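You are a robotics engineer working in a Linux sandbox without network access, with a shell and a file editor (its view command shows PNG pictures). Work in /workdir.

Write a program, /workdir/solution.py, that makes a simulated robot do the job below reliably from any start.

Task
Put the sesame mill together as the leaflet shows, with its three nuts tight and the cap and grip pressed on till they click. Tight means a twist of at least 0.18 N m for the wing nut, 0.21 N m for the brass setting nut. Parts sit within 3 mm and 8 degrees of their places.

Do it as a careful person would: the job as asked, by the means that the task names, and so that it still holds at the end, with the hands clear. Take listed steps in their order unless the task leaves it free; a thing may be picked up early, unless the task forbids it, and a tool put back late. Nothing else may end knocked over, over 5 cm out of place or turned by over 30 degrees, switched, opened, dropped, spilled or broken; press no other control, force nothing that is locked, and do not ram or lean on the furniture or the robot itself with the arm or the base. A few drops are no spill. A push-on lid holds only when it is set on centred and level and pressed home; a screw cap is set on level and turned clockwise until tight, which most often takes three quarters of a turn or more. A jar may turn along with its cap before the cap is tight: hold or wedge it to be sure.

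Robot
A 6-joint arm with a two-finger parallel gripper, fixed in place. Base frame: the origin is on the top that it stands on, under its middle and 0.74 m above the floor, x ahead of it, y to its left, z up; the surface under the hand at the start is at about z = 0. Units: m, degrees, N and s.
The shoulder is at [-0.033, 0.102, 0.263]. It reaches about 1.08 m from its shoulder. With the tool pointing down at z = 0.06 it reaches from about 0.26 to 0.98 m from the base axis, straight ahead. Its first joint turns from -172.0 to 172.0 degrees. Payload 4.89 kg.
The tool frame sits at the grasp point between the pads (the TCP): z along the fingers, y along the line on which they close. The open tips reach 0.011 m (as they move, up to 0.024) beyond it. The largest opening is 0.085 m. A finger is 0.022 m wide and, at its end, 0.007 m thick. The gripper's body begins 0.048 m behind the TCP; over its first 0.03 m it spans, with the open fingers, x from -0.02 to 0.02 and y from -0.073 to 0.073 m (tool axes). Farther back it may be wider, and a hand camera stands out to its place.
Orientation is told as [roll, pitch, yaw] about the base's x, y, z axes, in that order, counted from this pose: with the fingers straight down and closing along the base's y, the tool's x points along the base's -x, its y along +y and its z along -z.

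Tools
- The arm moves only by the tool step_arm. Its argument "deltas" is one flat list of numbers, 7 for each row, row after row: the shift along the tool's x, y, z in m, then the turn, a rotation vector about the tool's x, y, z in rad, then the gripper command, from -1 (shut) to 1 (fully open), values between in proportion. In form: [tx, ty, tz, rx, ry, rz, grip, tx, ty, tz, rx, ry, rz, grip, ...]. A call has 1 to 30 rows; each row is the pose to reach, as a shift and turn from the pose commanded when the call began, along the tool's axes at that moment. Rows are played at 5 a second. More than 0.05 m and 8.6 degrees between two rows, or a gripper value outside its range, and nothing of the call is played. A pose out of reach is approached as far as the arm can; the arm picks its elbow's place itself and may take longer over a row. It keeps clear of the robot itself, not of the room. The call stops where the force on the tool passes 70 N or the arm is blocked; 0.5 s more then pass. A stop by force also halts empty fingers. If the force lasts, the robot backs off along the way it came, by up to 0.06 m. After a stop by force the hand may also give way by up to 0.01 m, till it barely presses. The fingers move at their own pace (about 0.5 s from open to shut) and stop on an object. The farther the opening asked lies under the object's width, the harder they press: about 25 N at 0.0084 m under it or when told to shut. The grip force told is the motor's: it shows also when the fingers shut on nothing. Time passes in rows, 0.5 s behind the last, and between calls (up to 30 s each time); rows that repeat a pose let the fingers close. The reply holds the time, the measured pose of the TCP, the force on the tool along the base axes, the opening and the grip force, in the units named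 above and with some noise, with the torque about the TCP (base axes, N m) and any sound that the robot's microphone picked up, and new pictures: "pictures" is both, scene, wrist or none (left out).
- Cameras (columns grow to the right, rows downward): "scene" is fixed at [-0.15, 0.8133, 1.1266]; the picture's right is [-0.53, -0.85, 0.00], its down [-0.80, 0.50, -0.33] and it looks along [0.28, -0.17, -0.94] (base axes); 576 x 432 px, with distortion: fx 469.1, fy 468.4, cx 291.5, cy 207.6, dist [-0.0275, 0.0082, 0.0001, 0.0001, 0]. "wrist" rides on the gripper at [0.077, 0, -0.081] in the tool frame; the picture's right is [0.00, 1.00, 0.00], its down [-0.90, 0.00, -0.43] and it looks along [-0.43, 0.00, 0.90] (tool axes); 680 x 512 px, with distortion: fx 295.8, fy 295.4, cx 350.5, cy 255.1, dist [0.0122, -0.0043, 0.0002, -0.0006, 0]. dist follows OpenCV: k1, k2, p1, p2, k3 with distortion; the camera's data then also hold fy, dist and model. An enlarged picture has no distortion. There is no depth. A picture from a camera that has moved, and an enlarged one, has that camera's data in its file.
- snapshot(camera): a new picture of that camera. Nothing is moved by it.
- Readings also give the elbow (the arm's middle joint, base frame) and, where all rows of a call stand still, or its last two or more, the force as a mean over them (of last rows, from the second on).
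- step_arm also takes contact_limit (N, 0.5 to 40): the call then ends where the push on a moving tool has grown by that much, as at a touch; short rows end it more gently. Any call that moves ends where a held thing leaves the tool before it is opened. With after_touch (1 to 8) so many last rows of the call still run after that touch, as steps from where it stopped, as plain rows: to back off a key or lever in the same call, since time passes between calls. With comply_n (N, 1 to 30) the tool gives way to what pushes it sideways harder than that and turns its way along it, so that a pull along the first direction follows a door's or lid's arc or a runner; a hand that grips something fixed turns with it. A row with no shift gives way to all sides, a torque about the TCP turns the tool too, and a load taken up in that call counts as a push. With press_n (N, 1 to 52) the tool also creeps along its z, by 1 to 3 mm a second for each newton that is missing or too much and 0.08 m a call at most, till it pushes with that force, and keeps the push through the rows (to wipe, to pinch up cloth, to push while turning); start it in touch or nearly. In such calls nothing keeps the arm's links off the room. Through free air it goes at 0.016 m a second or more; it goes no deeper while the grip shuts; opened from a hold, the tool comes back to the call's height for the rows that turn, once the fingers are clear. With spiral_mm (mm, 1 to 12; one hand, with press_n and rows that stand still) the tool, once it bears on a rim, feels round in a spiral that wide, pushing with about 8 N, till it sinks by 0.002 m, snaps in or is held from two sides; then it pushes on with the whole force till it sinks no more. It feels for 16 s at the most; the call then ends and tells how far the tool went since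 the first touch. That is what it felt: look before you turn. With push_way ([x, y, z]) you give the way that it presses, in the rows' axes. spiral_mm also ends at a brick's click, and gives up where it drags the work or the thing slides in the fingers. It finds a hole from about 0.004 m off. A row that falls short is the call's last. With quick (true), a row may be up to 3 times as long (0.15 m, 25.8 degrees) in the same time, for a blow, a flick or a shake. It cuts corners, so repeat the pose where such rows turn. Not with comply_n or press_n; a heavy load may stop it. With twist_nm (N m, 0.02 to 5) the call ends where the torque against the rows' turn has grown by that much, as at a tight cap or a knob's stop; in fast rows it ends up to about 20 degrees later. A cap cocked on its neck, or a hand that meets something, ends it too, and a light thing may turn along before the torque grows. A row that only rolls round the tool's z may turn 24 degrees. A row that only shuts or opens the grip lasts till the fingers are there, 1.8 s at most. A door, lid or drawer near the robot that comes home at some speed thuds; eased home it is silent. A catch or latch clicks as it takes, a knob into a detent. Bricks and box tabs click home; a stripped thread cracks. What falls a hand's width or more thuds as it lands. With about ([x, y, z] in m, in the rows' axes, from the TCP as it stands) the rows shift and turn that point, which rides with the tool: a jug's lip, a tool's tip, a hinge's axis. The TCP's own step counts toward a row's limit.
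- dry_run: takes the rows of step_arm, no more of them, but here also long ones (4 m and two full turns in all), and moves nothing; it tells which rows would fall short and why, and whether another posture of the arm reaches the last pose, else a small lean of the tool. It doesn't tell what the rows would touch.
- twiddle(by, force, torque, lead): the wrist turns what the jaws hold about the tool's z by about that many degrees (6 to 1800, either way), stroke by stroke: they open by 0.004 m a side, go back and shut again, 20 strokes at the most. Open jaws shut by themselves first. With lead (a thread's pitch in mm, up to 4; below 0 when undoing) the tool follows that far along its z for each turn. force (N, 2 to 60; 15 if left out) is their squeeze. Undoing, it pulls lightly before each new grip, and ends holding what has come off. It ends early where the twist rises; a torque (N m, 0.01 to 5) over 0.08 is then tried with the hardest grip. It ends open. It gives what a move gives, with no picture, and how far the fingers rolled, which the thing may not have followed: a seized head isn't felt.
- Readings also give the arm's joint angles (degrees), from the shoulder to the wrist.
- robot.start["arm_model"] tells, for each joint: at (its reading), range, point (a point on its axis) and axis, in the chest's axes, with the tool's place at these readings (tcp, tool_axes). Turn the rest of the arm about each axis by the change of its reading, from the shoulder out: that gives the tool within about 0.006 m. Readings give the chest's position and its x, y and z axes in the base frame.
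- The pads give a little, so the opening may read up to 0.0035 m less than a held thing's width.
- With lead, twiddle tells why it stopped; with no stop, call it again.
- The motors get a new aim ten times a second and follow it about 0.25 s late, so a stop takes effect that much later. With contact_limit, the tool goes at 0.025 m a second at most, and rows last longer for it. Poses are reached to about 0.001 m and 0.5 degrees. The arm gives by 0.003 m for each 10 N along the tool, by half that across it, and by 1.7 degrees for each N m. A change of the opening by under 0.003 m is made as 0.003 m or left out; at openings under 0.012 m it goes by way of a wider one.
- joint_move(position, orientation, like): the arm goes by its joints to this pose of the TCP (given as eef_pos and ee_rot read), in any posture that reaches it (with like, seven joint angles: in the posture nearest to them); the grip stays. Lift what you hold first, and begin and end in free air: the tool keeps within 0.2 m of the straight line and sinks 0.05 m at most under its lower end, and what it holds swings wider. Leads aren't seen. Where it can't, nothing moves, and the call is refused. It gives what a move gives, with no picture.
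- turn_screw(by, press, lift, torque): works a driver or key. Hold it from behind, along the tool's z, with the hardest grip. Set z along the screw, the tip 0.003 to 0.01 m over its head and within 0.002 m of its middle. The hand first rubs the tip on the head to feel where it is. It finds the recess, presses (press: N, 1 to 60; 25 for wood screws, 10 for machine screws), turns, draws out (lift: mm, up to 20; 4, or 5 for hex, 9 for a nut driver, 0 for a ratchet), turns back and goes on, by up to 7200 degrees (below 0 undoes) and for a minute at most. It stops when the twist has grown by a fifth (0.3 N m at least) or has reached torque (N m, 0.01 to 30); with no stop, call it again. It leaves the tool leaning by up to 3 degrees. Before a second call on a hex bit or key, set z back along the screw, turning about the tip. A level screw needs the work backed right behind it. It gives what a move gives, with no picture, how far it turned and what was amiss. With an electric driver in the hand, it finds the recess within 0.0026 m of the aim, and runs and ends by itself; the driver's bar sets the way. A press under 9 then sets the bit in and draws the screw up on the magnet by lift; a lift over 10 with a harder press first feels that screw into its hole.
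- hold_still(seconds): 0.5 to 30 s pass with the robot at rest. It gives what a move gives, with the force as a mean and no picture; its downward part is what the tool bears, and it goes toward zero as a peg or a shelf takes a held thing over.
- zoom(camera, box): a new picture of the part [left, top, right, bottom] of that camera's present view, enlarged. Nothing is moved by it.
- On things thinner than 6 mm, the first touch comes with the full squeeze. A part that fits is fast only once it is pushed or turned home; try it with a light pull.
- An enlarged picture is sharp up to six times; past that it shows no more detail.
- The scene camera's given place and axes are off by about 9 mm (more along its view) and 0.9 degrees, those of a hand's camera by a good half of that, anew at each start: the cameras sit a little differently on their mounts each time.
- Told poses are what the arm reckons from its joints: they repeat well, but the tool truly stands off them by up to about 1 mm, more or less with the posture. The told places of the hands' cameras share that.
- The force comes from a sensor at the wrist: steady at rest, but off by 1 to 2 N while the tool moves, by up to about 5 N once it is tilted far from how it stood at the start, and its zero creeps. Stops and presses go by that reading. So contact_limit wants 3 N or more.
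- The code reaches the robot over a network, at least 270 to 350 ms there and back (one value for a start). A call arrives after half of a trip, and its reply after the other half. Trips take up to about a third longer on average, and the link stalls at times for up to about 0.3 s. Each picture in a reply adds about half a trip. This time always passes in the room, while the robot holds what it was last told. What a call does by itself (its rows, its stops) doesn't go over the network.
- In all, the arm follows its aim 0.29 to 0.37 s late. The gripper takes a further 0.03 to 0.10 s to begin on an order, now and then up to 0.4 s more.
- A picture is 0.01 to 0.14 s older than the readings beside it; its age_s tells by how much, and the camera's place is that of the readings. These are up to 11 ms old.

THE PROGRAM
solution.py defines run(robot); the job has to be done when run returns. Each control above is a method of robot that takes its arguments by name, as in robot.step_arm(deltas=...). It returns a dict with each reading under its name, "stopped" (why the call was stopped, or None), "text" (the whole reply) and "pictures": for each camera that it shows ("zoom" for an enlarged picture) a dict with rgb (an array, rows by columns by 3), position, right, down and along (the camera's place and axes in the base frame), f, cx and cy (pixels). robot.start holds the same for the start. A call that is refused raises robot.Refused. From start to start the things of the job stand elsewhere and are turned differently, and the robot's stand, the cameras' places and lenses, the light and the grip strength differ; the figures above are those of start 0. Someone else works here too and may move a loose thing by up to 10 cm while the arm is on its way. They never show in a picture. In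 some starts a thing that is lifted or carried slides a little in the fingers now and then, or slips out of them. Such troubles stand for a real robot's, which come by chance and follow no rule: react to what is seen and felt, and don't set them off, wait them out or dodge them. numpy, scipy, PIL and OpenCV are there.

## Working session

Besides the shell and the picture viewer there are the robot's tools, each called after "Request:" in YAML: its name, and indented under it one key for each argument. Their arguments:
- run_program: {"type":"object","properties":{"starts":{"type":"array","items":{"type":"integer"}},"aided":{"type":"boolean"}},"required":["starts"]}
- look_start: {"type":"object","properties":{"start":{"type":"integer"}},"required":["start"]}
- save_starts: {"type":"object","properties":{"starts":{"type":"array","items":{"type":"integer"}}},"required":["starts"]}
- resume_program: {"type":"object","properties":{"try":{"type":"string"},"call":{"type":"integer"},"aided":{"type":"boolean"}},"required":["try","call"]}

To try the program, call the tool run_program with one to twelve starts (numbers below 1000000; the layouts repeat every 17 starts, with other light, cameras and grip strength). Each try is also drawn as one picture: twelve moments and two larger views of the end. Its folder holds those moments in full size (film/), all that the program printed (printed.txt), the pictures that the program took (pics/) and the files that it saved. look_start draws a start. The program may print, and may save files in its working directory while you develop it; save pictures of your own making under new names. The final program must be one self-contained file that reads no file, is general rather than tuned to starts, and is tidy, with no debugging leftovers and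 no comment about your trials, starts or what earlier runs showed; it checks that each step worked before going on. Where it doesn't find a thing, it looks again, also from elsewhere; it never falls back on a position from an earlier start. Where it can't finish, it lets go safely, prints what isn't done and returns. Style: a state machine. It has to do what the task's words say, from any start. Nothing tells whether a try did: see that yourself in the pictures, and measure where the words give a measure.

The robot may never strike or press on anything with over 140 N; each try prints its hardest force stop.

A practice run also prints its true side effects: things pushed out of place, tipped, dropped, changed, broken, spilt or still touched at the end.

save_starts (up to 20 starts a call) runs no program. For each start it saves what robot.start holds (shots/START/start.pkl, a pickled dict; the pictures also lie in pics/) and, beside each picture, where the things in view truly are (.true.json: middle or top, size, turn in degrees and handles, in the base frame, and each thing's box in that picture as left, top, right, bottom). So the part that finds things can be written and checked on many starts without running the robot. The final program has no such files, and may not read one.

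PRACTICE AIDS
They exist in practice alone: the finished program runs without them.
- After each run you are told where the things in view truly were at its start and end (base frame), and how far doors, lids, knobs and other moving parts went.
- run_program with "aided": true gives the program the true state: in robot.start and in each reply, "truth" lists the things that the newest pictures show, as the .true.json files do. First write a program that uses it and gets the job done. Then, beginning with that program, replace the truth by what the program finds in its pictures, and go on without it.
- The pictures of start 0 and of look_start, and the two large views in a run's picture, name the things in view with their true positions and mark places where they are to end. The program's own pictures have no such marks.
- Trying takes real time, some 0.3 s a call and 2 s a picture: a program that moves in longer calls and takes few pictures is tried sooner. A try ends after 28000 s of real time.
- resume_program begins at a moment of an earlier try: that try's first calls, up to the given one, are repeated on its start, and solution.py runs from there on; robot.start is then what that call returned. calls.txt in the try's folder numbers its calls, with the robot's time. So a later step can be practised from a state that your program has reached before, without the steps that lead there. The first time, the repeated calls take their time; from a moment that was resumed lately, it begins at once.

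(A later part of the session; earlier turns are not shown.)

```bash
cd /workdir; cat src/h_job.py; cat src/e_parts.py
```

```text
# ---------------------------------------------------------------- the job

class Job:
    """The state machine: each state is a method that returns the next state, or None at the end."""

    MOST_STEPS = 50  # for one part

    def __init__(self, robot):
        self.troubles = Setback, robot.Refused, ValueError  # the last where a picture gives nothing to fit
        self.arm = Arm(robot)
        self.bench = Bench(self.arm, leaflet_order())
        self.hand = Hand(self.arm, self.bench)
        self.part = self.bench.parts[0]
        self.last_seen, self.clicks = None, 0

    def run(self, state=None):
        state = state or self.find_mill
        while state is not None:
            DEBUG_STATE(self, state)
            try:
                state = state()
            except self.troubles as trouble:
                print(f'{self.part.name}: {trouble}')
                state = self.recover
            self.part.steps += 1
            if self.part.steps > self.MOST_STEPS:
                state = self.give_up()

    def waiting(self):
        return [part for part in self.bench.parts if not part.done]

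    def seat(self, part):
        """Where the part belongs; the crank follows the runner's hexagon, and the grip the crank's pin."""
        seat, poses = self.bench.mill @ part.seat, {other.kind: other.pose for other in self.bench.parts}
        if part.kind == 'crank':
            return seat @ turn(z=wrap(yaw_of(inverse(seat) @ poses['runner']), 60))
        if part.kind == 'grip':
            return upright(*(self.bench.mill[:3, 3] + heading(yaw_of(poses['crank'])) * CRANK_THROW)[:2], seat[2, 3])
        return seat

    def drop_offs(self, hold):
        """The poses in which the hand may let go of the part, if it has it in this hold."""
        part = self.part
        if part.kind == 'drawer':
            return [self.seat(part) @ shift(x=-74 - hold.tool[0, 3])]
        return twins(raised(self.seat(part), part.travel), 0 if part.thread else part.shape.period)

    def find_mill(self):
        self.bench.find_mill()
        return self.survey

    def survey(self):
        self.bench.survey()
        return self.choose

    def choose(self):
        """Goes on to the next part; before the drawer, to any part that stands in its way."""
        if not self.waiting():
            return self.finish
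        self.part, *later = self.waiting()
        self.last_seen, self.clicks = None, self.arm.clicks
        for part in later if self.part.kind == 'drawer' else []:
            if part.pose is not None and self.bench.in_lane(part) and part.steps < self.MOST_STEPS / 4:
                self.part = part
                return self.set_aside
        if self.part.kind == 'grip':
            return self.measure_crank
        return self.find if self.part.pose is None else self.take

    def measure_crank(self):
        """The crank droops till its nut is tight, so its pin is measured only now, from above."""
        bench = self.bench
        crank = next(part for part in bench.parts if part.kind == 'crank')
        seat, yaw = bench.mill @ crank.seat, yaw_of(bench.mill)
        self.hand.travel(hand_at(carry(bench.mill, (0, -45, 235)), yaw), opening=FULL_OPENING)
        view = self.arm.look(crank.middle(seat), crank.radius + 8)
        pose, share = fit([view], crank.shape, seat, 1, 30, bench.solids(but=crank))
        DEBUG('crank', crank, view, seat, pose, np.r_[(pose - seat)[:3, 3], yaw_of(inverse(seat) @ pose)], share)
        if share > 0.4:
            crank.pose = pose
        return self.find if self.part.pose is None else self.take

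    def find(self):
        """Looks for the part round its last known place, then on its seat, then on the whole table."""
        part, bench = self.part, self.bench
        part.pose, part.mounted, seat = None, False, self.seat(part)
        by_its_seat = self.last_seen is not None and length((self.last_seen - seat[:3, 3])[:2]) < 60
        if self.last_seen is not None and not by_its_seat:
            bench.search(part, self.last_seen)
        if part.pose is None and self.last_seen is not None and bench.off_seat(part, seat) is not None:
            part.mounted = True
            return self.check
        if by_its_seat:
            bench.search(part, self.last_seen)
        if part.pose is None:
            bench.hunt(part, bench.survey(yaw=(40, -40, 90, 0, -90)[part.steps % 5]), bench.mill[:3, 3], 600)
        if part.pose is None:
            raise Setback('it is not to be seen')
        return self.take if part is self.waiting()[0] else self.choose

    def take(self):
        part, hand = self.part, self.hand
        self.last_seen = part.middle()
        hold = hand.plan_hold(part, self.drop_offs) if tilt_of(part.pose) < 20 else None
        if hold is None:
            return self.set_aside
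        hand.hover(part, hold)
        if not self.bench.confirm(part):
            raise Setback('it is no longer where it was')
        hand.grasp(part, hold)
        hand.lift(part)
        return self.put

    def set_aside(self):
        """Stands a part on a free place: one that has fallen over, is in the way or can't be taken where it is."""
        part, hand = self.part, self.hand
        self.last_seen = part.middle()
        hold = hand.plan_shift(part)
        if hold is None:
            return self.make_room
        hand.hover(part, hold)
        hand.grasp(part, hold, slack=hold.width / (1 if part.kind == 'wing nut' else 8))  # wings flip in the grip
        hand.lift(part)
        if tilt_of(part.pose) > 20:  # should it come to lie like this again, another hold is due
            part.doubts.append((hold, 4))
        hand.set_down(part)
        self.last_seen = part.middle()
        return self.find

    def make_room(self):
        """Goes on to the nearest loose part that stands in the fingers' way and can itself be set aside."""
        def gap(other):
            return length(other.middle() - self.part.middle()) - other.radius - self.part.radius

        others = [other for other in self.waiting() if other is not self.part and other.pose is not None]
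        for other in sorted(others, key=gap):
            if gap(other) < 60 and other.steps < self.MOST_STEPS / 4 and self.hand.plan_shift(other) is not None:
                self.part = other
                return self.set_aside
        raise Setback('the fingers have no room round it')

    def put(self):
        part, hand = self.part, self.hand
        seat, _ = best_seat(self.drop_offs(hand.hold), hand.held, hand.hold.opening, self.bench.cloud(but=part))
        if part.kind == 'drawer':
            hand.bring(part, self.seat(part) @ shift(-106, 0, 20))
            slide_in(hand, seat)
        else:
            hand.bring(part, raised(seat, part.entry + 5 - seat[2, 3]))
            hand.insert(part, seat)
        part.mounted = True
        hand.release(part, 215)
        return self.push if part.kind == 'drawer' else self.check

    def check(self):
        """Looks at the part in the mill, and goes on to what it still needs."""
        part, seat = self.part, self.seat(self.part)
        off = self.bench.off_seat(part, seat)
        if off is None:
            part.mounted, self.last_seen = False, seat[:3, 3]
            raise Setback('it is not in its place')
        if part.kind == 'drawer' and off > 2:
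            return self.push
        if off < part.travel + 3 and not part.fastened:
            return self.tighten if part.thread else self.press_on
        askew = abs(wrap(yaw_of(inverse(seat) @ part.pose), part.shape.period or 360))
        if off > 3 or askew > MOST_ASKEW.get(part.kind, 360) + part.steps // 15:
            return self.reseat
        part.done = True
        return self.choose

    def reseat(self):
        """Takes hold of a part that hangs over its seat or stands askew on it, and lowers it again."""
        part, hand = self.part, self.hand
        seat = min(self.drop_offs(part.holds[0]), key=lambda seat: length(turn_vector(inverse(seat) @ part.pose)))
        hold = hand.plan_hold(part, lambda hold: [seat])
        if hold is None:
            raise Setback('the fingers have no room round it')
        hand.hover(part, hold)
        hand.grasp(part, hold)
        over = raised(seat, part.pose[2, 3] + 1.5 - seat[2, 3])
        self.arm.move(over @ inverse(hand.held), step=3, contact_limit=10, rest=1)
        hand.insert(part, seat)
        hand.release(part, 215)
        return self.check

    def push(self):
        push_home(self.hand, self.part)
        return self.check

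    def tighten(self):
        part = self.part
        part.fastened = screw(self.hand, part, self.seat(part))
        if not part.fastened:
            raise Setback('it is not tight yet')
        return self.check

    def press_on(self):
        part = self.part
        press(self.hand, part, self.seat(part))
        part.fastened = self.arm.clicks > self.clicks
        if not part.fastened:
            raise Setback('it has not clicked')
        return self.check

    def free_hand(self):
        """Lets go of a held part where it is safe, and lifts the hand clear."""
        part, hand, arm = self.part, self.hand, self.arm
        arm.wait()
        if hand.holding():
            now = arm.pose @ hand.held
            if now[2, 3] < part.entry - 6 and apart(now, self.seat(part)) < 5:
                part.mounted = True
                hand.release(part, 215)
            else:
                hand.set_down(part)
                self.last_seen = part.middle()
        else:
            if hand.hold is not None:
                self.last_seen, hand.hold = arm.pose[:3, 3], None
            arm.set_opening(min(max(arm.opening, arm.gap + 10), FULL_OPENING))
            arm.move(raised(arm.aim, 15), step=8)
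        arm.move(self.bench.rise(), step=25)

    def recover(self):
        self.free_hand()
        if self.bench.leaflet is None:
            return self.find_mill
        return self.check if self.part.mounted else self.find

    def give_up(self):
        try:
            self.free_hand()
        except self.troubles as trouble:
            print(f'The hand could not be cleared: {trouble}')
        print('Not done:', ', '.join(part.name for part in self.waiting()))

    def finish(self):
        self.arm.move(self.bench.rise(300), opening=FULL_OPENING)
        print('The mill is together.')


def run(robot):
    Job(robot).run()


# ---------------------------------------------------------------- the parts

ANY_SIDE, BY_THE_SIDES, BY_THE_ENDS = range(0, 360, 15), (90, 270), (0, 180)
OFF_THE_FLATS = [angle + half for angle in range(-45, 46, 15) for half in (0, 180)]


class Hold(NamedTuple):
    """A way to grip a part: tool is in the part's frame, width lies between the pads, a low cost is better."""
    tool: np.ndarray
    width: float
    cost: float

    @property
    def opening(self):
        return min(max(self.width + 11, 16), FULL_OPENING)

    def corners(self):
        """The corners of the hand, shut on the part and open, in the tool frame."""
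        return np.vstack([hand_shape(round(gap)).corners for gap in (self.width, self.opening)]).reshape(-1, 3)


def clasps(width, floor, sides, leans=(0,), spot=(0, 0), cost=0.0):
    """Holds that close on a spot of a part from these sides, with no corner of a finger lower than floor.

    A lean over 0 raises the camera's side of the hand. Earlier leans are better.
    """
    def tips(lean):
        height = floor + 9 * np.sin(np.radians(abs(lean))) + abs(lean) / 25
        return shift(-lean / 12, 0, height) @ FINGERS_DOWN @ turn(y=lean)

    return [Hold(shift(*spot) @ turn(z=side - 90) @ tips(lean) @ shift(z=-tip_reach(width)), width, cost + 3 * rank)
            for rank, lean in enumerate(leans) for side in sides]


def drawer_holds():
    by_the_box = [clasps(52, 12, BY_THE_SIDES, (0, 15), (x, 0), abs(x) / 10) for x in (0, -15, 15, 28)]
    by_a_wall = [clasps(4, 22, BY_THE_SIDES, (0, 15), (x, y), 6 + abs(x) / 10) for x in (0, -25) for y in (-24, 24)]
    return sum(by_the_box + by_a_wall, clasps(14, 16, BY_THE_SIDES, (0, 15), (-61, 0), 8))


def hopper_holds():
    """They pinch its sloping wall."""
    wall, tips = shift(32, 0, 20) @ turn(y=45), FINGERS_DOWN @ shift(z=-tip_reach(2))
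    return [Hold(turn(z=side) @ wall @ turn(z=half) @ tips, 3, 0) for side in ANY_SIDE for half in (-90, 90)]


def ring_holds(width, leans):
    """Low holds, and high ones for a ring that stands against the mill's plate."""
    return clasps(width, 1.5, ANY_SIDE, leans) + clasps(width, PLATE_TOP + 0.5, ANY_SIDE, (0, -10, 10), cost=15)


HOLDS = {
    'drawer': drawer_holds(),
    'bush': ring_holds(16, (30, 0, -20)),
    'disc': clasps(56, 1.3, OFF_THE_FLATS, (30, 0, -20)) + clasps(50, 1.3, BY_THE_SIDES, (0, -20), cost=4),
    'runner': clasps(20, 35, ANY_SIDE, (0, 20, -20)),
    'housing': clasps(44, 32.5, ANY_SIDE, (30, 0, -20)),
    'spacer': ring_holds(16, (0, 15, 26, -20)),
    'wing nut': clasps(14, 2, BY_THE_SIDES, (0, 15, -15, 26)) + clasps(34, 10, BY_THE_ENDS, (0, 15, -15), cost=12),
    'hopper': hopper_holds(),
    'crank': (clasps(28, 1.5, BY_THE_SIDES, (0, 15, -15)) + clasps(14, 1.5, BY_THE_SIDES, (0, 15, -15), (32, 0), 9)
              + clasps(14, 1.5, BY_THE_SIDES, (0, 15, -15), (46, 0), 12)),
    'collar': clasps(22, 1.3, ANY_SIDE, (0, 15, -15, 26, -26)),
    'nut': ring_holds(32, (0, 15, -15, -26)),
    'cap': ring_holds(16, (0, 15, -15, -26)),
    'grip': clasps(27, 14, ANY_SIDE, (0, 15, -15, 26, -26))}


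def pinches(width, z, x=0.0, sides=range(0, 180, 30)):
    """Places where the pads can meet a part from two sides: frames that close along their y, and the width."""
    return [(upright(x, 0, z, side), width) for side in sides]


def end_pinches(height, x, y):
    return [(shift(x, y, height / 2) @ turn(x=90), height)]


PINCHES = {
    'drawer': (sum((pinches(52, z, x, [0]) for x in (-30, 0, 30) for z in (8, 26)), [])
               + end_pinches(34, 0, -20) + end_pinches(34, 0, 20)),
    'bush': pinches(16, 6.5), 'spacer': pinches(16, 6), 'collar': pinches(22, 4), 'cap': pinches(16, 5),
    'disc': pinches(50, 6, sides=[0]) + pinches(56, 6, sides=range(30, 151, 30)),
    'runner': pinches(20, 25) + pinches(20, 45) + pinches(56, 6),
    'housing': pinches(70, 20) + pinches(44, 38),
    'wing nut': pinches(34, 12, sides=[84, 90, 96]) + pinches(14, 5, sides=[0]) + end_pinches(18.5, 0, 0),
    'hopper': pinches(51, 6),
    'crank': pinches(28, 6, 0, [0]) + pinches(14, 6, 32, [0]) + end_pinches(12, 0, -10) + end_pinches(12, 0, 10),
    'nut': pinches(32, 9),
    'grip': pinches(27, 26) + pinches(21, 7)}
COLOURS = {'drawer': 'wood', 'grip': 'wood', 'bush': 'brass', 'nut': 'brass', 'housing': 'red', 'cap': 'red',
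           'collar': 'blue', 'hopper': 'steel'}
# The share of its edges that a close picture of a part has to show; wood and bright metal have soft ones.
LEAST_SHARES = {'drawer': 0.33, 'grip': 0.33, 'hopper': 0.33, 'crank': 0.38}


class Thread(NamedTuple):
    pitch: float
    travel: float  # how far over its seat the nut first takes the thread
    tight: float  # the twist in N m that it is given


THREADS = {'wing nut': Thread(1.0, 6.0, 0.31), 'nut': Thread(1.25, 7.5, 0.33)}
SNAP_TRAVEL = {'cap': 1.0, 'grip': 1.4}
# How far a part may stand turned from its seat; the runner sets where the crank points.
MOST_ASKEW = {'disc': 5.0, 'runner': 2.0}
# The ways in which a part may stand turned on its seat; the crank droops till its nut is tight.
STANCES = {'wing nut': [turn(z=angle) for angle in range(-90, 90, 6)],
           'disc': [turn(z=angle) for angle in range(-90, 90, 6)],
           'runner': [turn(z=angle) for angle in range(-30, 30, 5)],
           'crank': [turn(y=angle) for angle in range(0, 15, 2)]}

# The other ways in which a part may lie after a fall; a plain ring is the same either way up.
ON_SIDE, ON_OTHER_SIDE, ON_HEAD = turn(x=90), turn(x=-90), turn(x=180)
TUMBLES = {'drawer': [ON_SIDE, ON_OTHER_SIDE, ON_HEAD, turn(y=90)],
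           'bush': [ON_SIDE], 'spacer': [ON_SIDE], 'collar': [ON_SIDE],
           'disc': [ON_SIDE @ turn(z=roll) for roll in (0, 45, 90, 135)] + [ON_HEAD],
           'runner': [turn(x=110)],
           'housing': [ON_SIDE @ turn(z=roll) for roll in (-20, 0, 20)] + [turn(x=137), ON_HEAD],
           'wing nut': [ON_SIDE @ turn(z=roll) for roll in (-18, 18)] + [turn(x=120), ON_HEAD],
           'hopper': [turn(x=58), ON_HEAD],
           'crank': [turn(y=2.8) @ ON_SIDE, turn(y=2.8) @ ON_OTHER_SIDE, turn(y=-8) @ ON_HEAD],
           'nut': [ON_SIDE, ON_HEAD],
           'cap': [ON_SIDE, turn(x=139), ON_HEAD],
           'grip': [turn(x=83), turn(x=146), ON_HEAD]}


class Part:
    """One part: where it belongs in the mill's frame, and where it is now in the base frame."""

    def __init__(self, name, kind, seat, entry):
        self.name, self.kind, self.seat = name, kind, seat
        self.entry = entry  # height of its foot where it first meets the mill
        self.shape, self.holds, self.colour = SHAPES[kind], HOLDS[kind], COLOURS.get(kind, 'grey')
        self.thread = THREADS.get(kind)
        self.travel = self.thread.travel if self.thread else SNAP_TRAVEL.get(kind, 0.0)
        self.stances = STANCES.get(kind, [turn()])
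        surface = np.vstack([self.shape.cloud, self.shape.points])
        self.rests = [raised(rest, -carry(rest, surface)[:, 2].min()) for rest in [turn(), *TUMBLES[kind]]]
        self.height = self.shape.bounds[1][2]
        self.least_share = LEAST_SHARES.get(kind, 0.48)
        self.pose, self.steps = None, 0
        self.doubts = []  # holds that have not served, and what any like them now cost more
        self.mounted, self.fastened, self.done = False, not self.travel, False

    def middle(self, pose=None):
        return carry(self.pose if pose is None else pose, self.shape.middle)

    @property
    def radius(self):
        return length(np.subtract(*self.shape.bounds)) / 2

    def foot(self, pose=None):
        return carry(self.pose if pose is None else pose, self.shape.cloud)[:, 2].min()

    def top(self, pose):
        """Points in the upper part of its body, where its colour shows from above."""
        body = carry(pose, self.shape.body)
        return body[body[:, 2] >= np.quantile(body[:, 2], 0.6)]

    def cost_of(self, hold):
        def alike(tool):
            return length((tool - hold.tool)[:3, 3]) < 15 and length((tool - hold.tool)[:3, :3].ravel()) < 0.6

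        return hold.cost + sum(extra for old, extra in self.doubts if alike(old.tool))

    def pinch_holds(self):
        """Holds with level jaws and any lean, whichever way up the part lies; a shallow one costs more."""
        for frame, width in PINCHES[self.kind]:
            at = self.pose @ frame
            slope = abs(at[2, 1])
            if slope < 0.27:
                level = hand_at(at[:3, 3] - UP * slope * width / 2, bearing(at[:3, 1]) - 90)
                width *= np.sqrt(1 - slope ** 2)
                for half, lean, off, depth in product((0, 180), range(-30, 61, 10), (-7, 0, 7), (1, 2, 3, 6, 10)):
                    tool = level @ turn(z=half) @ turn(y=lean) @ shift(off, 0, depth - tip_reach(width))
                    yield Hold(inverse(self.pose) @ tool, width, 9 / depth + abs(off) / 6 + abs(lean) / 40)


def leaflet_order():
    left, right = shift(y=STUD_OFFSET), shift(y=-STUD_OFFSET)
    return [
        Part('drawer', 'drawer', shift(z=PLATE_TOP), PLATE_TOP + 15),
        Part('brass bush', 'bush', shift(z=DECK_TOP), AXLE_TOP),
        Part('lower disc', 'disc', upright(0, 0, DECK_TOP, 90), AXLE_TOP),
        Part('runner', 'runner', upright(0, 0, 67, 92), AXLE_TOP),
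        Part('housing', 'housing', upright(0, 0, DECK_TOP, 90), AXLE_TOP),
        Part('first spacer', 'spacer', right @ shift(z=62), STUD_TOP),
        Part('second spacer', 'spacer', left @ shift(z=62), STUD_TOP),
        Part('first wing nut', 'wing nut', right @ shift(z=74), STUD_TOP),
        Part('second wing nut', 'wing nut', left @ shift(z=74), STUD_TOP),
        Part('hopper', 'hopper', shift(z=86), AXLE_TOP),
        Part('crank', 'crank', upright(0, 0, 122, -90), AXLE_TOP),
        Part('blue collar', 'collar', shift(z=134), AXLE_TOP),
        Part('brass setting nut', 'nut', shift(z=142), AXLE_TOP),
        Part('axle cap', 'cap', shift(z=160), AXLE_TOP),
        Part('crank grip', 'grip', shift(0, -CRANK_THROW, 134), 146.0)]
```

```bash
cd /workdir; cat src/d_scene.py
```

```text
# ---------------------------------------------------------------- the bench

def green_spots(rgb, camera, focal, centre):
    """Where on the table the large green patches of a picture lie, the largest first."""
    red, green, blue = cv2.split(cv2.GaussianBlur(rgb, (0, 0), 1).astype(np.float32) + 4)
    mask = ((green > 1.3 * red) & (green > 1.03 * blue)).astype(np.uint8)
    _, _, stats, middles = cv2.connectedComponentsWithStats(cv2.morphologyEx(mask, cv2.MORPH_OPEN, np.ones((3, 3))))
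    spots = []
    for area, middle in sorted(zip(stats[1:, cv2.CC_STAT_AREA], map(tuple, middles[1:])), reverse=True):
        ray = camera[:3, :3] @ (*((middle - centre) / focal), 1)
        depth = (35 - camera[2, 3]) / min(ray[2], -1e-3)
        spot = camera[:3, 3] + depth * ray
        if area * (depth / focal) ** 2 > 2500 and 250 < length(spot[:2]) < 1000:
            spots.append(spot)
    return spots


def calibrate(views, mill):
    """The mill's pose and the camera's true mount, from pictures of the mill at different turns of the wrist."""
    marks = np.array([(x, y, DECK_TOP) for x in (-45, 55) for y in (-80, 80)])
    pixels = [view.project(carry(fit([view], MILL, mill, 24, 3, rise=5)[0], marks)) for view in views]
    leeway = np.array([20, 20, 0.02, 5, 6, 6, 6, 1, 1, 1])

    def model(n):
        return shift(*n[:3]) @ mill @ turn(z=n[3]), CAMERA_MOUNT @ shift(*n[4:7]) @ turn(*n[7:])

    def residuals(n):
        pose, mount = model(n)
        return np.r_[np.ravel([view.project(carry(pose, marks), mount) - seen for view, seen in zip(views, pixels)]),
                     n / leeway]

    rough = least_squares(residuals, np.zeros(10), loss='soft_l1', f_scale=2).x
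    for view in views:
        view.mount = model(rough)[1]
    numbers, share = refine(views, MILL, lambda n: model(rough + n), leeway, (2.5, 1.5, 0.8, 0.6))
    return *model(rough + numbers), share


def leaflet_shape():
    """A board that leans back; its frame lies at the middle of its front edge."""
    shape = Shape(3.0)
    for z in range(0, 265, 15):
        shape.block(z / 2, 193, -210, 210, z, z + 15)
    return shape


LEAFLET = leaflet_shape()
# Where a loose part may come to lie, in the mill's frame: the height, and the ranges of x and y.
TABLE = 0.0, (-380, 300), (-520, 520)
FLOORS = [TABLE, (PLATE_TOP, (-124, 64), (-60, 60)), (DECK_TOP, (-50, 58), (-DECK_SIDE, DECK_SIDE))]
# The room in front of the plate that the drawer and the hand need.
DRAWER_LANE = Shape(3.0).block(-159, -124, -30, 30, 7, 200).block(-195, -124, -45, 45, 17, 200)


def find_leaflet(view, mill, table_tint):
    """Where the leaflet stands behind the mill: the place with paper within its outline and wood round it."""
    rim = [(y, 8) for y in range(-195, 196, 15)] + [(y, z) for y in (-202, 202) for z in range(15, 90, 10)]
    within = np.array([(0.6 * z, y, z) for y, z in rim])
    without = np.array([(-8, y, 0) if z == 8 else (0.6 * z, y * 1.1, z) for y, z in rim])
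    shifts = np.stack(np.meshgrid(np.arange(70, 300, 6), np.arange(-240, 240, 8), 0), -1).reshape(-1, 1, 3)

    def paper(points, yaw):
        tints = view.tints(carry(mill, carry(turn(z=yaw), points) + shifts)) - table_tint
        return np.nan_to_num(np.clip((tints[..., 1] - tints[..., 0]) / 0.22 - 1, -1, 1)).sum(1)

    yaws = np.arange(-20, 21, 2)
    scores = np.array([paper(within, yaw) - paper(without, yaw) for yaw in yaws])
    turned, shifted = np.unravel_index(scores.argmax(), scores.shape)
    return mill @ upright(*shifts[shifted, 0], yaws[turned])


class Bench:
    """What is known of where things are, and the looking that finds it out."""

    def __init__(self, arm, parts):
        self.arm, self.parts = arm, parts
        self.mill = self.leaflet = self.table_tint = None

    def solids(self, but=None):
        return [(MILL, self.mill)] + [(part.shape, part.pose) for part in self.parts
                                      if part is not but and part.pose is not None]

    def cloud(self, but=None):
        """Points on all that the hand must not touch."""
        slope = [(z / 2 - 6, y, z) for y in range(-220, 221, 10) for z in range(0, 271, 10)]
        return np.vstack([carry(self.leaflet, slope)] + [carry(pose, shape.cloud) for shape, pose in self.solids(but)])

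    def way_out(self, part):
        """The level shift that takes a part clear of the deck's overhang."""
        x, y, z = carry(inverse(self.mill) @ part.pose, part.shape.cloud).T
        under = np.max(DECK_SIDE + 6 - np.abs(y[(np.abs(x - 4) < 59) & (z < 46)]), initial=0.0)
        return self.mill[:3, 1] * np.sign(y.mean()) * (under if under < 40 else 0.0)

    def in_lane(self, part):
        return DRAWER_LANE.distances(carry(inverse(self.mill) @ part.pose, part.shape.cloud)).min() < 0

    def coloured_like(self, part, views, points, slack):
        """Whether these points have the part's colour, as far as the pictures show it."""
        tint = median_tint(views, points, 0.4) if len(points) else None
        return tint is None or colour_miss(tint - self.table_tint, part.colour) <= slack

    def confirm(self, part):
        """Measures a loose part from near by; tells whether it stands about where it was."""
        view = self.arm.look(part.middle(), part.radius + 12)
        pose, share = fit([view], part.shape, part.pose, 6, 4, self.solids(but=part))
        DEBUG('confirm', part, view, part.pose, pose, (pose - part.pose)[:3, 3], share)
        if share > part.least_share:
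            part.pose = pose
        return share > part.least_share

    def rise(self, height=TRAVEL_HEIGHT):
        """The commanded pose, raised to this height if it is lower."""
        return within_reach(shift(z=max(height - self.arm.aim[2, 3], 0)) @ self.arm.aim)

    def look_down(self, point, yaw, height, radius=None):
        """A picture of a place from above it, or from as near there as the hand has room."""
        stand = within_reach(hand_at((*point[:2], height), yaw))
        while abs(posture(stand)[1]) > ROLL_LIMIT - 10:
            stand = stand @ turn(z=20)
        goals = [self.rise(), stand] if self.leaflet is None else waypoints(self.arm.aim, self.clear_stand(stand))
        self.arm.go(*goals, roughly=True, opening=FULL_OPENING, rest=2)
        return self.arm.look(None if radius is None else point, radius)

    def clear_stand(self, stand):
        """The pose, moved up and toward the mill's front till nothing is near the hand."""
        cloud = self.cloud()
        for _ in range(20):
            if (reachable(stand) and free_space(stand, FULL_OPENING, cloud) > 15
                    and carry(inverse(self.mill), stand[:3, 3])[0] < 200):
                return stand
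            stand = within_reach(shift(*(-10 * self.mill[:3, 0] + 15 * UP * (stand[2, 3] < 300))) @ stand)
        return self.rise()

    def mill_guesses(self):
        """Places where the mill may be: what the fixed camera shows first, then all round the robot."""
        picture = self.arm.robot.snapshot(camera='scene')['pictures']['scene']
        yield from green_spots(picture['rgb'], camera_pose(picture), picture['f'],
                               np.array([picture['cx'], picture['cy']]))[:3]
        for angle in (0, 35, -35, 70, -70):
            self.arm.go(self.rise(380))
            view = self.look_down(heading(bearing(self.arm.pose[:3, 3]) + angle) * 550, 0, 380)
            yield from green_spots(view.rgb, view.camera, view.focal, view.centre)[:2]

    def find_mill(self):
        for guess in self.mill_guesses():
            self.arm.go(self.rise(340))
            view = self.look_down(guess, bearing(guess) - 60, 340, 230)
            plan = Plan([view], shift(*guess[:2]), (-260, 260), (-260, 260), 2.0)
            for pose in plan.matches(MILL, shift(), 2):
                pose, share = fit([view], MILL, pose, 6, 2, rise=8)
                if share > 0.5 and self.measure_mill(shift(z=-pose[2, 3]) @ pose):
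                    return
        raise Setback('the mill is not to be seen')

    def measure_mill(self, mill):
        """Fixes the mill's pose and the camera's mount from several sides; tells whether the pictures agree."""
        middle, views = carry(mill, (-15, 0, 60)), []
        above = carry(mill, (0, 0, 235))
        straight = posture(hand_at(above, 0))[0]
        offsets = {150: (0, 0, 0), 90: (-50, 70, 0), 30: (-70, 0, 0),
                   -30: (0, 0, -50), -90: (-50, -70, 0), -150: (0, 0, 0)}
        stands = [hand_at(above, straight + angle) @ shift(*offset) for angle, offset in offsets.items()]
        stands.append(hand_at(carry(mill, (-110, 0, 230)), yaw_of(mill), 25, yaw_of(mill)))
        for stand in stands:
            self.arm.go(stand, rest=3)
            views.append(self.arm.look(middle, 100))
        self.mill, self.arm.mount, share = calibrate(views, mill)
        return share > 0.6

    def survey(self, yaw=0.0):
        """Finds the leaflet and the loose parts that stand upright; gives its pictures of the whole table."""
        places = [(-170, -310), (80, -310), (80, -105), (80, 105), (80, 310), (-170, 310), (-170, 105), (-170, -105)]
        yaw += yaw_of(self.mill)
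        views = [self.look_down(carry(self.mill, (*place, 0)), yaw, 300, 175) for place in places]
        if self.leaflet is None:
            table = np.stack(np.meshgrid(np.arange(-280, 90, 10), np.arange(-400, 400, 10), 0), -1).reshape(-1, 3)
            self.table_tint = median_tint(views, carry(self.mill, table))
            view = self.look_down(carry(self.mill, (130, 0, 0)), yaw, 380)
            self.leaflet = find_leaflet(view, self.mill, self.table_tint)
        self.locate(views)
        return views

    def locate(self, views):
        """Gives each loose part, the large ones first, the free place on the table where it matches best."""
        loose, plan = [part for part in self.parts if not part.mounted], Plan(views, self.mill, *TABLE[1:])
        for part in loose:
            part.pose = None
        for part in sorted(loose, key=lambda part: -part.radius):
            found = best_first(self.matches(part, part.shape, plan, [shift()], 8, 0.0))
            DEBUG_FOUND(part, found)
            if found and found[0].share > 0.55 and found[0].merit > 0.26:
                part.pose = found[0].pose

    def matches(self, part, shape, plan, rests, count, colour_slack):
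        """Places on a plan that have the part's colour, and its edges as it lies in one of the rests."""
        solids = self.solids(but=part)
        free = plan.free_cells([(LEAFLET, self.leaflet), *solids])
        for pose in [pose for rest in rests for pose in plan.matches(shape, rest, count, free)]:
            middle = part.middle(pose)
            views = sorted(plan.views, key=lambda view: length(view.project(middle) - view.size / 2))[:3]
            views = [view for view in views if view.frames(view.project(middle))]
            clear_of_mill = MILL.contains(carry(inverse(self.mill) @ pose, part.shape.body)).mean() < 0.05
            if views and clear_of_mill and self.coloured_like(part, views, part.top(pose), colour_slack):
                squat = part.radius < 15 and yaw_period(shape, pose) > shape.period
                for angle in (0, 90) if squat else (0,):
                    yield match(views, shape, turned_about(middle, 0, 0, angle) @ pose, 1 + part.radius / 12, solids)

    def matches_near(self, part, views, middle, reach, count, cell):
        """The part's matches within reach of a place, on the table or on the mill and whichever way up."""
        found, middle = [], carry(inverse(self.mill), middle)
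        for z, *ranges in FLOORS:
            xs, ys = (np.clip(span, mean - reach, mean + reach) for span, mean in zip(ranges, middle))
            if np.ptp(xs) and np.ptp(ys):
                plan = Plan(views, raised(self.mill, z), xs, ys, cell, part.radius)
                found += self.matches(part, part.shape.whole, plan, part.rests, count, 0.2)
        return best_first(found)

    def search(self, part, middle):
        """Looks for a part round a place, from two sides."""
        yaw = posture(hand_at((*middle[:2], 300), 0))[0]
        self.hunt(part, [self.look_down(middle, yaw + side, 300, 175) for side in (-45, 45)], middle, 170)

    def hunt(self, part, views, middle, reach):
        """Examines the places that look most like the part in these pictures, till one of them holds it."""
        part.pose, tried = None, []
        found = self.matches_near(part, views, middle, reach, 4, 1.0)
        found.sort(key=lambda guess: -guess.merit / (1 + (part.foot(guess.pose) > 4)))  # the mill's own edges mislead
        DEBUG_FOUND(part, found)
        for guess in [part.middle(guess.pose) for guess in found if guess.share > part.least_share - 0.1]:
            if part.pose is None and len(tried) < 3 and all(length((guess - old)[:2]) > part.radius for old in tried):
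                tried.append(guess)
                part.pose = self.examine(part, guess)

    def examine(self, part, middle):
        """How the part lies at this place, seen from near by and three sides; None if it isn't there."""
        yaw, height = posture(hand_at(middle, 0))[0], middle[2] + 95 + part.radius / 2
        views = [self.look_down(middle, yaw + side, height, part.radius + 22) for side in (120, 0, -120)]
        return self.judge(part, views, middle)

    def judge(self, part, views, middle):
        """The first likely pose that each of these pictures bears out; None if there is none."""
        shape, solids = part.shape.whole, self.solids(but=part)
        for pose, least_merit in self.likely_poses(part, views, middle):
            weights = [len(view.edges(shape, pose, solids)[0]) + 1 for view in views]
            share, merit = np.average([match([view], shape, pose, 1, solids)[1:] for view in views], 0, weights)
            DEBUG('examine', part, views[1], pose, pose, [least_merit, merit], share)
            if (share > part.least_share + 0.04 and merit > least_merit
                    and self.coloured_like(part, views, part.top(pose), 0.08)):
                return pose
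        return None

    def likely_poses(self, part, views, middle):
        """How the part may lie here, each with the merit that it has to show: about flat, else propped on a thing."""
        shape, solids = part.shape.whole, self.solids(but=part)

        def tilting(pose, reach):
            return match(views, shape, pose, reach, solids, rise=5, sway=10)

        found = self.matches_near(part, views, middle, 8 + part.radius / 4, 1, max(0.5, part.radius / 50))
        about_face = [turned_about(part.middle(flat.pose), 0, 0, 180) @ flat.pose
                      for flat in found[:3] if 20 < tilt_of(flat.pose) < 160]
        found = best_first(found + [match(views, shape, pose, 5, solids) for pose in about_face])
        DEBUG_FOUND(part, found)
        if not found:
            return
        if part.kind == 'drawer':  # its upside-down outline matches when it stands, too
            found = [flat for flat in found if tilt_of(flat.pose) < 20 and flat.merit > 0.7 * found[0].merit] or found
        flat, best = max(((flat, tilting(flat.pose, 1)) for flat in found[:2]), key=lambda pair: pair[1].merit)
        if best.merit < 1.3 * found[0].merit:
            best = found[0]
        elif length(swing_between(best.pose[2, :3], flat.pose[2, :3])) < 5:
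            best = flat
        yield best.pose, 0.1
        if best.share > 0.2:
            leaning = [turned_about(part.middle(flat.pose), *(heading(toward) * tilt)) @ flat.pose
                       for tilt, toward in product((12, 24), range(0, 360, 45))]
            leaning = [tilting(raised(pose, part.foot(flat.pose) - part.foot(pose)), 12) for pose in leaning]
            yield tilting(best_first(leaning)[0].pose, 2).pose, 0.22

    def face_mill(self, side):
        """Goes to where the camera sees the mill aslant from the front, this far to its left."""
        yaw = yaw_of(self.mill)
        stand = hand_at(carry(self.mill, (-110, side, 215)), yaw, 25, yaw)
        if apart(self.arm.aim, stand) > 1:
            self.arm.go(self.rise(215), stand, opening=FULL_OPENING, rest=3)

    def off_seat(self, part, seat):
        """Measures how far a part in the mill is from its seat, along the way it goes in; None if it isn't there."""
        self.face_mill(part.seat[1, 3])
        out = -self.mill[:3, 0] if part.kind == 'drawer' else UP
        view = self.arm.look(part.middle(seat) + 6 * out, part.radius + 14)
        solids = self.solids(but=part)
        poses = [shift(*(out * off)) @ seat @ stance for stance in part.stances for off in np.arange(-1, 20, 0.7)]
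        pose = max(poses, key=lambda pose: edge_score(view, part.shape, pose, solids))

        def model(n):
            return shift(*(n[:3] + out * n[3])) @ pose @ turn(z=n[4]), None

        numbers, share = refine([view], part.shape, model, (0.1, 0.1, 0.1, 1.0, 5 if part.shape.period else 0.01),
                                solids=solids)
        pose = model(numbers)[0]
        DEBUG('seated', part, view, seat, pose, np.r_[(pose - seat)[:3, 3], yaw_of(inverse(seat) @ pose)], share)
        body = carry(pose, part.shape.body)
        if (share < part.least_share or edge_score(view, part.shape, pose, solids) < part.least_share / 2
                or not self.coloured_like(part, [view], body[~view.hidden(body, solids)], 0.2)):
            return None
        part.pose = pose
        return (pose - seat)[:3, 3] @ out
```

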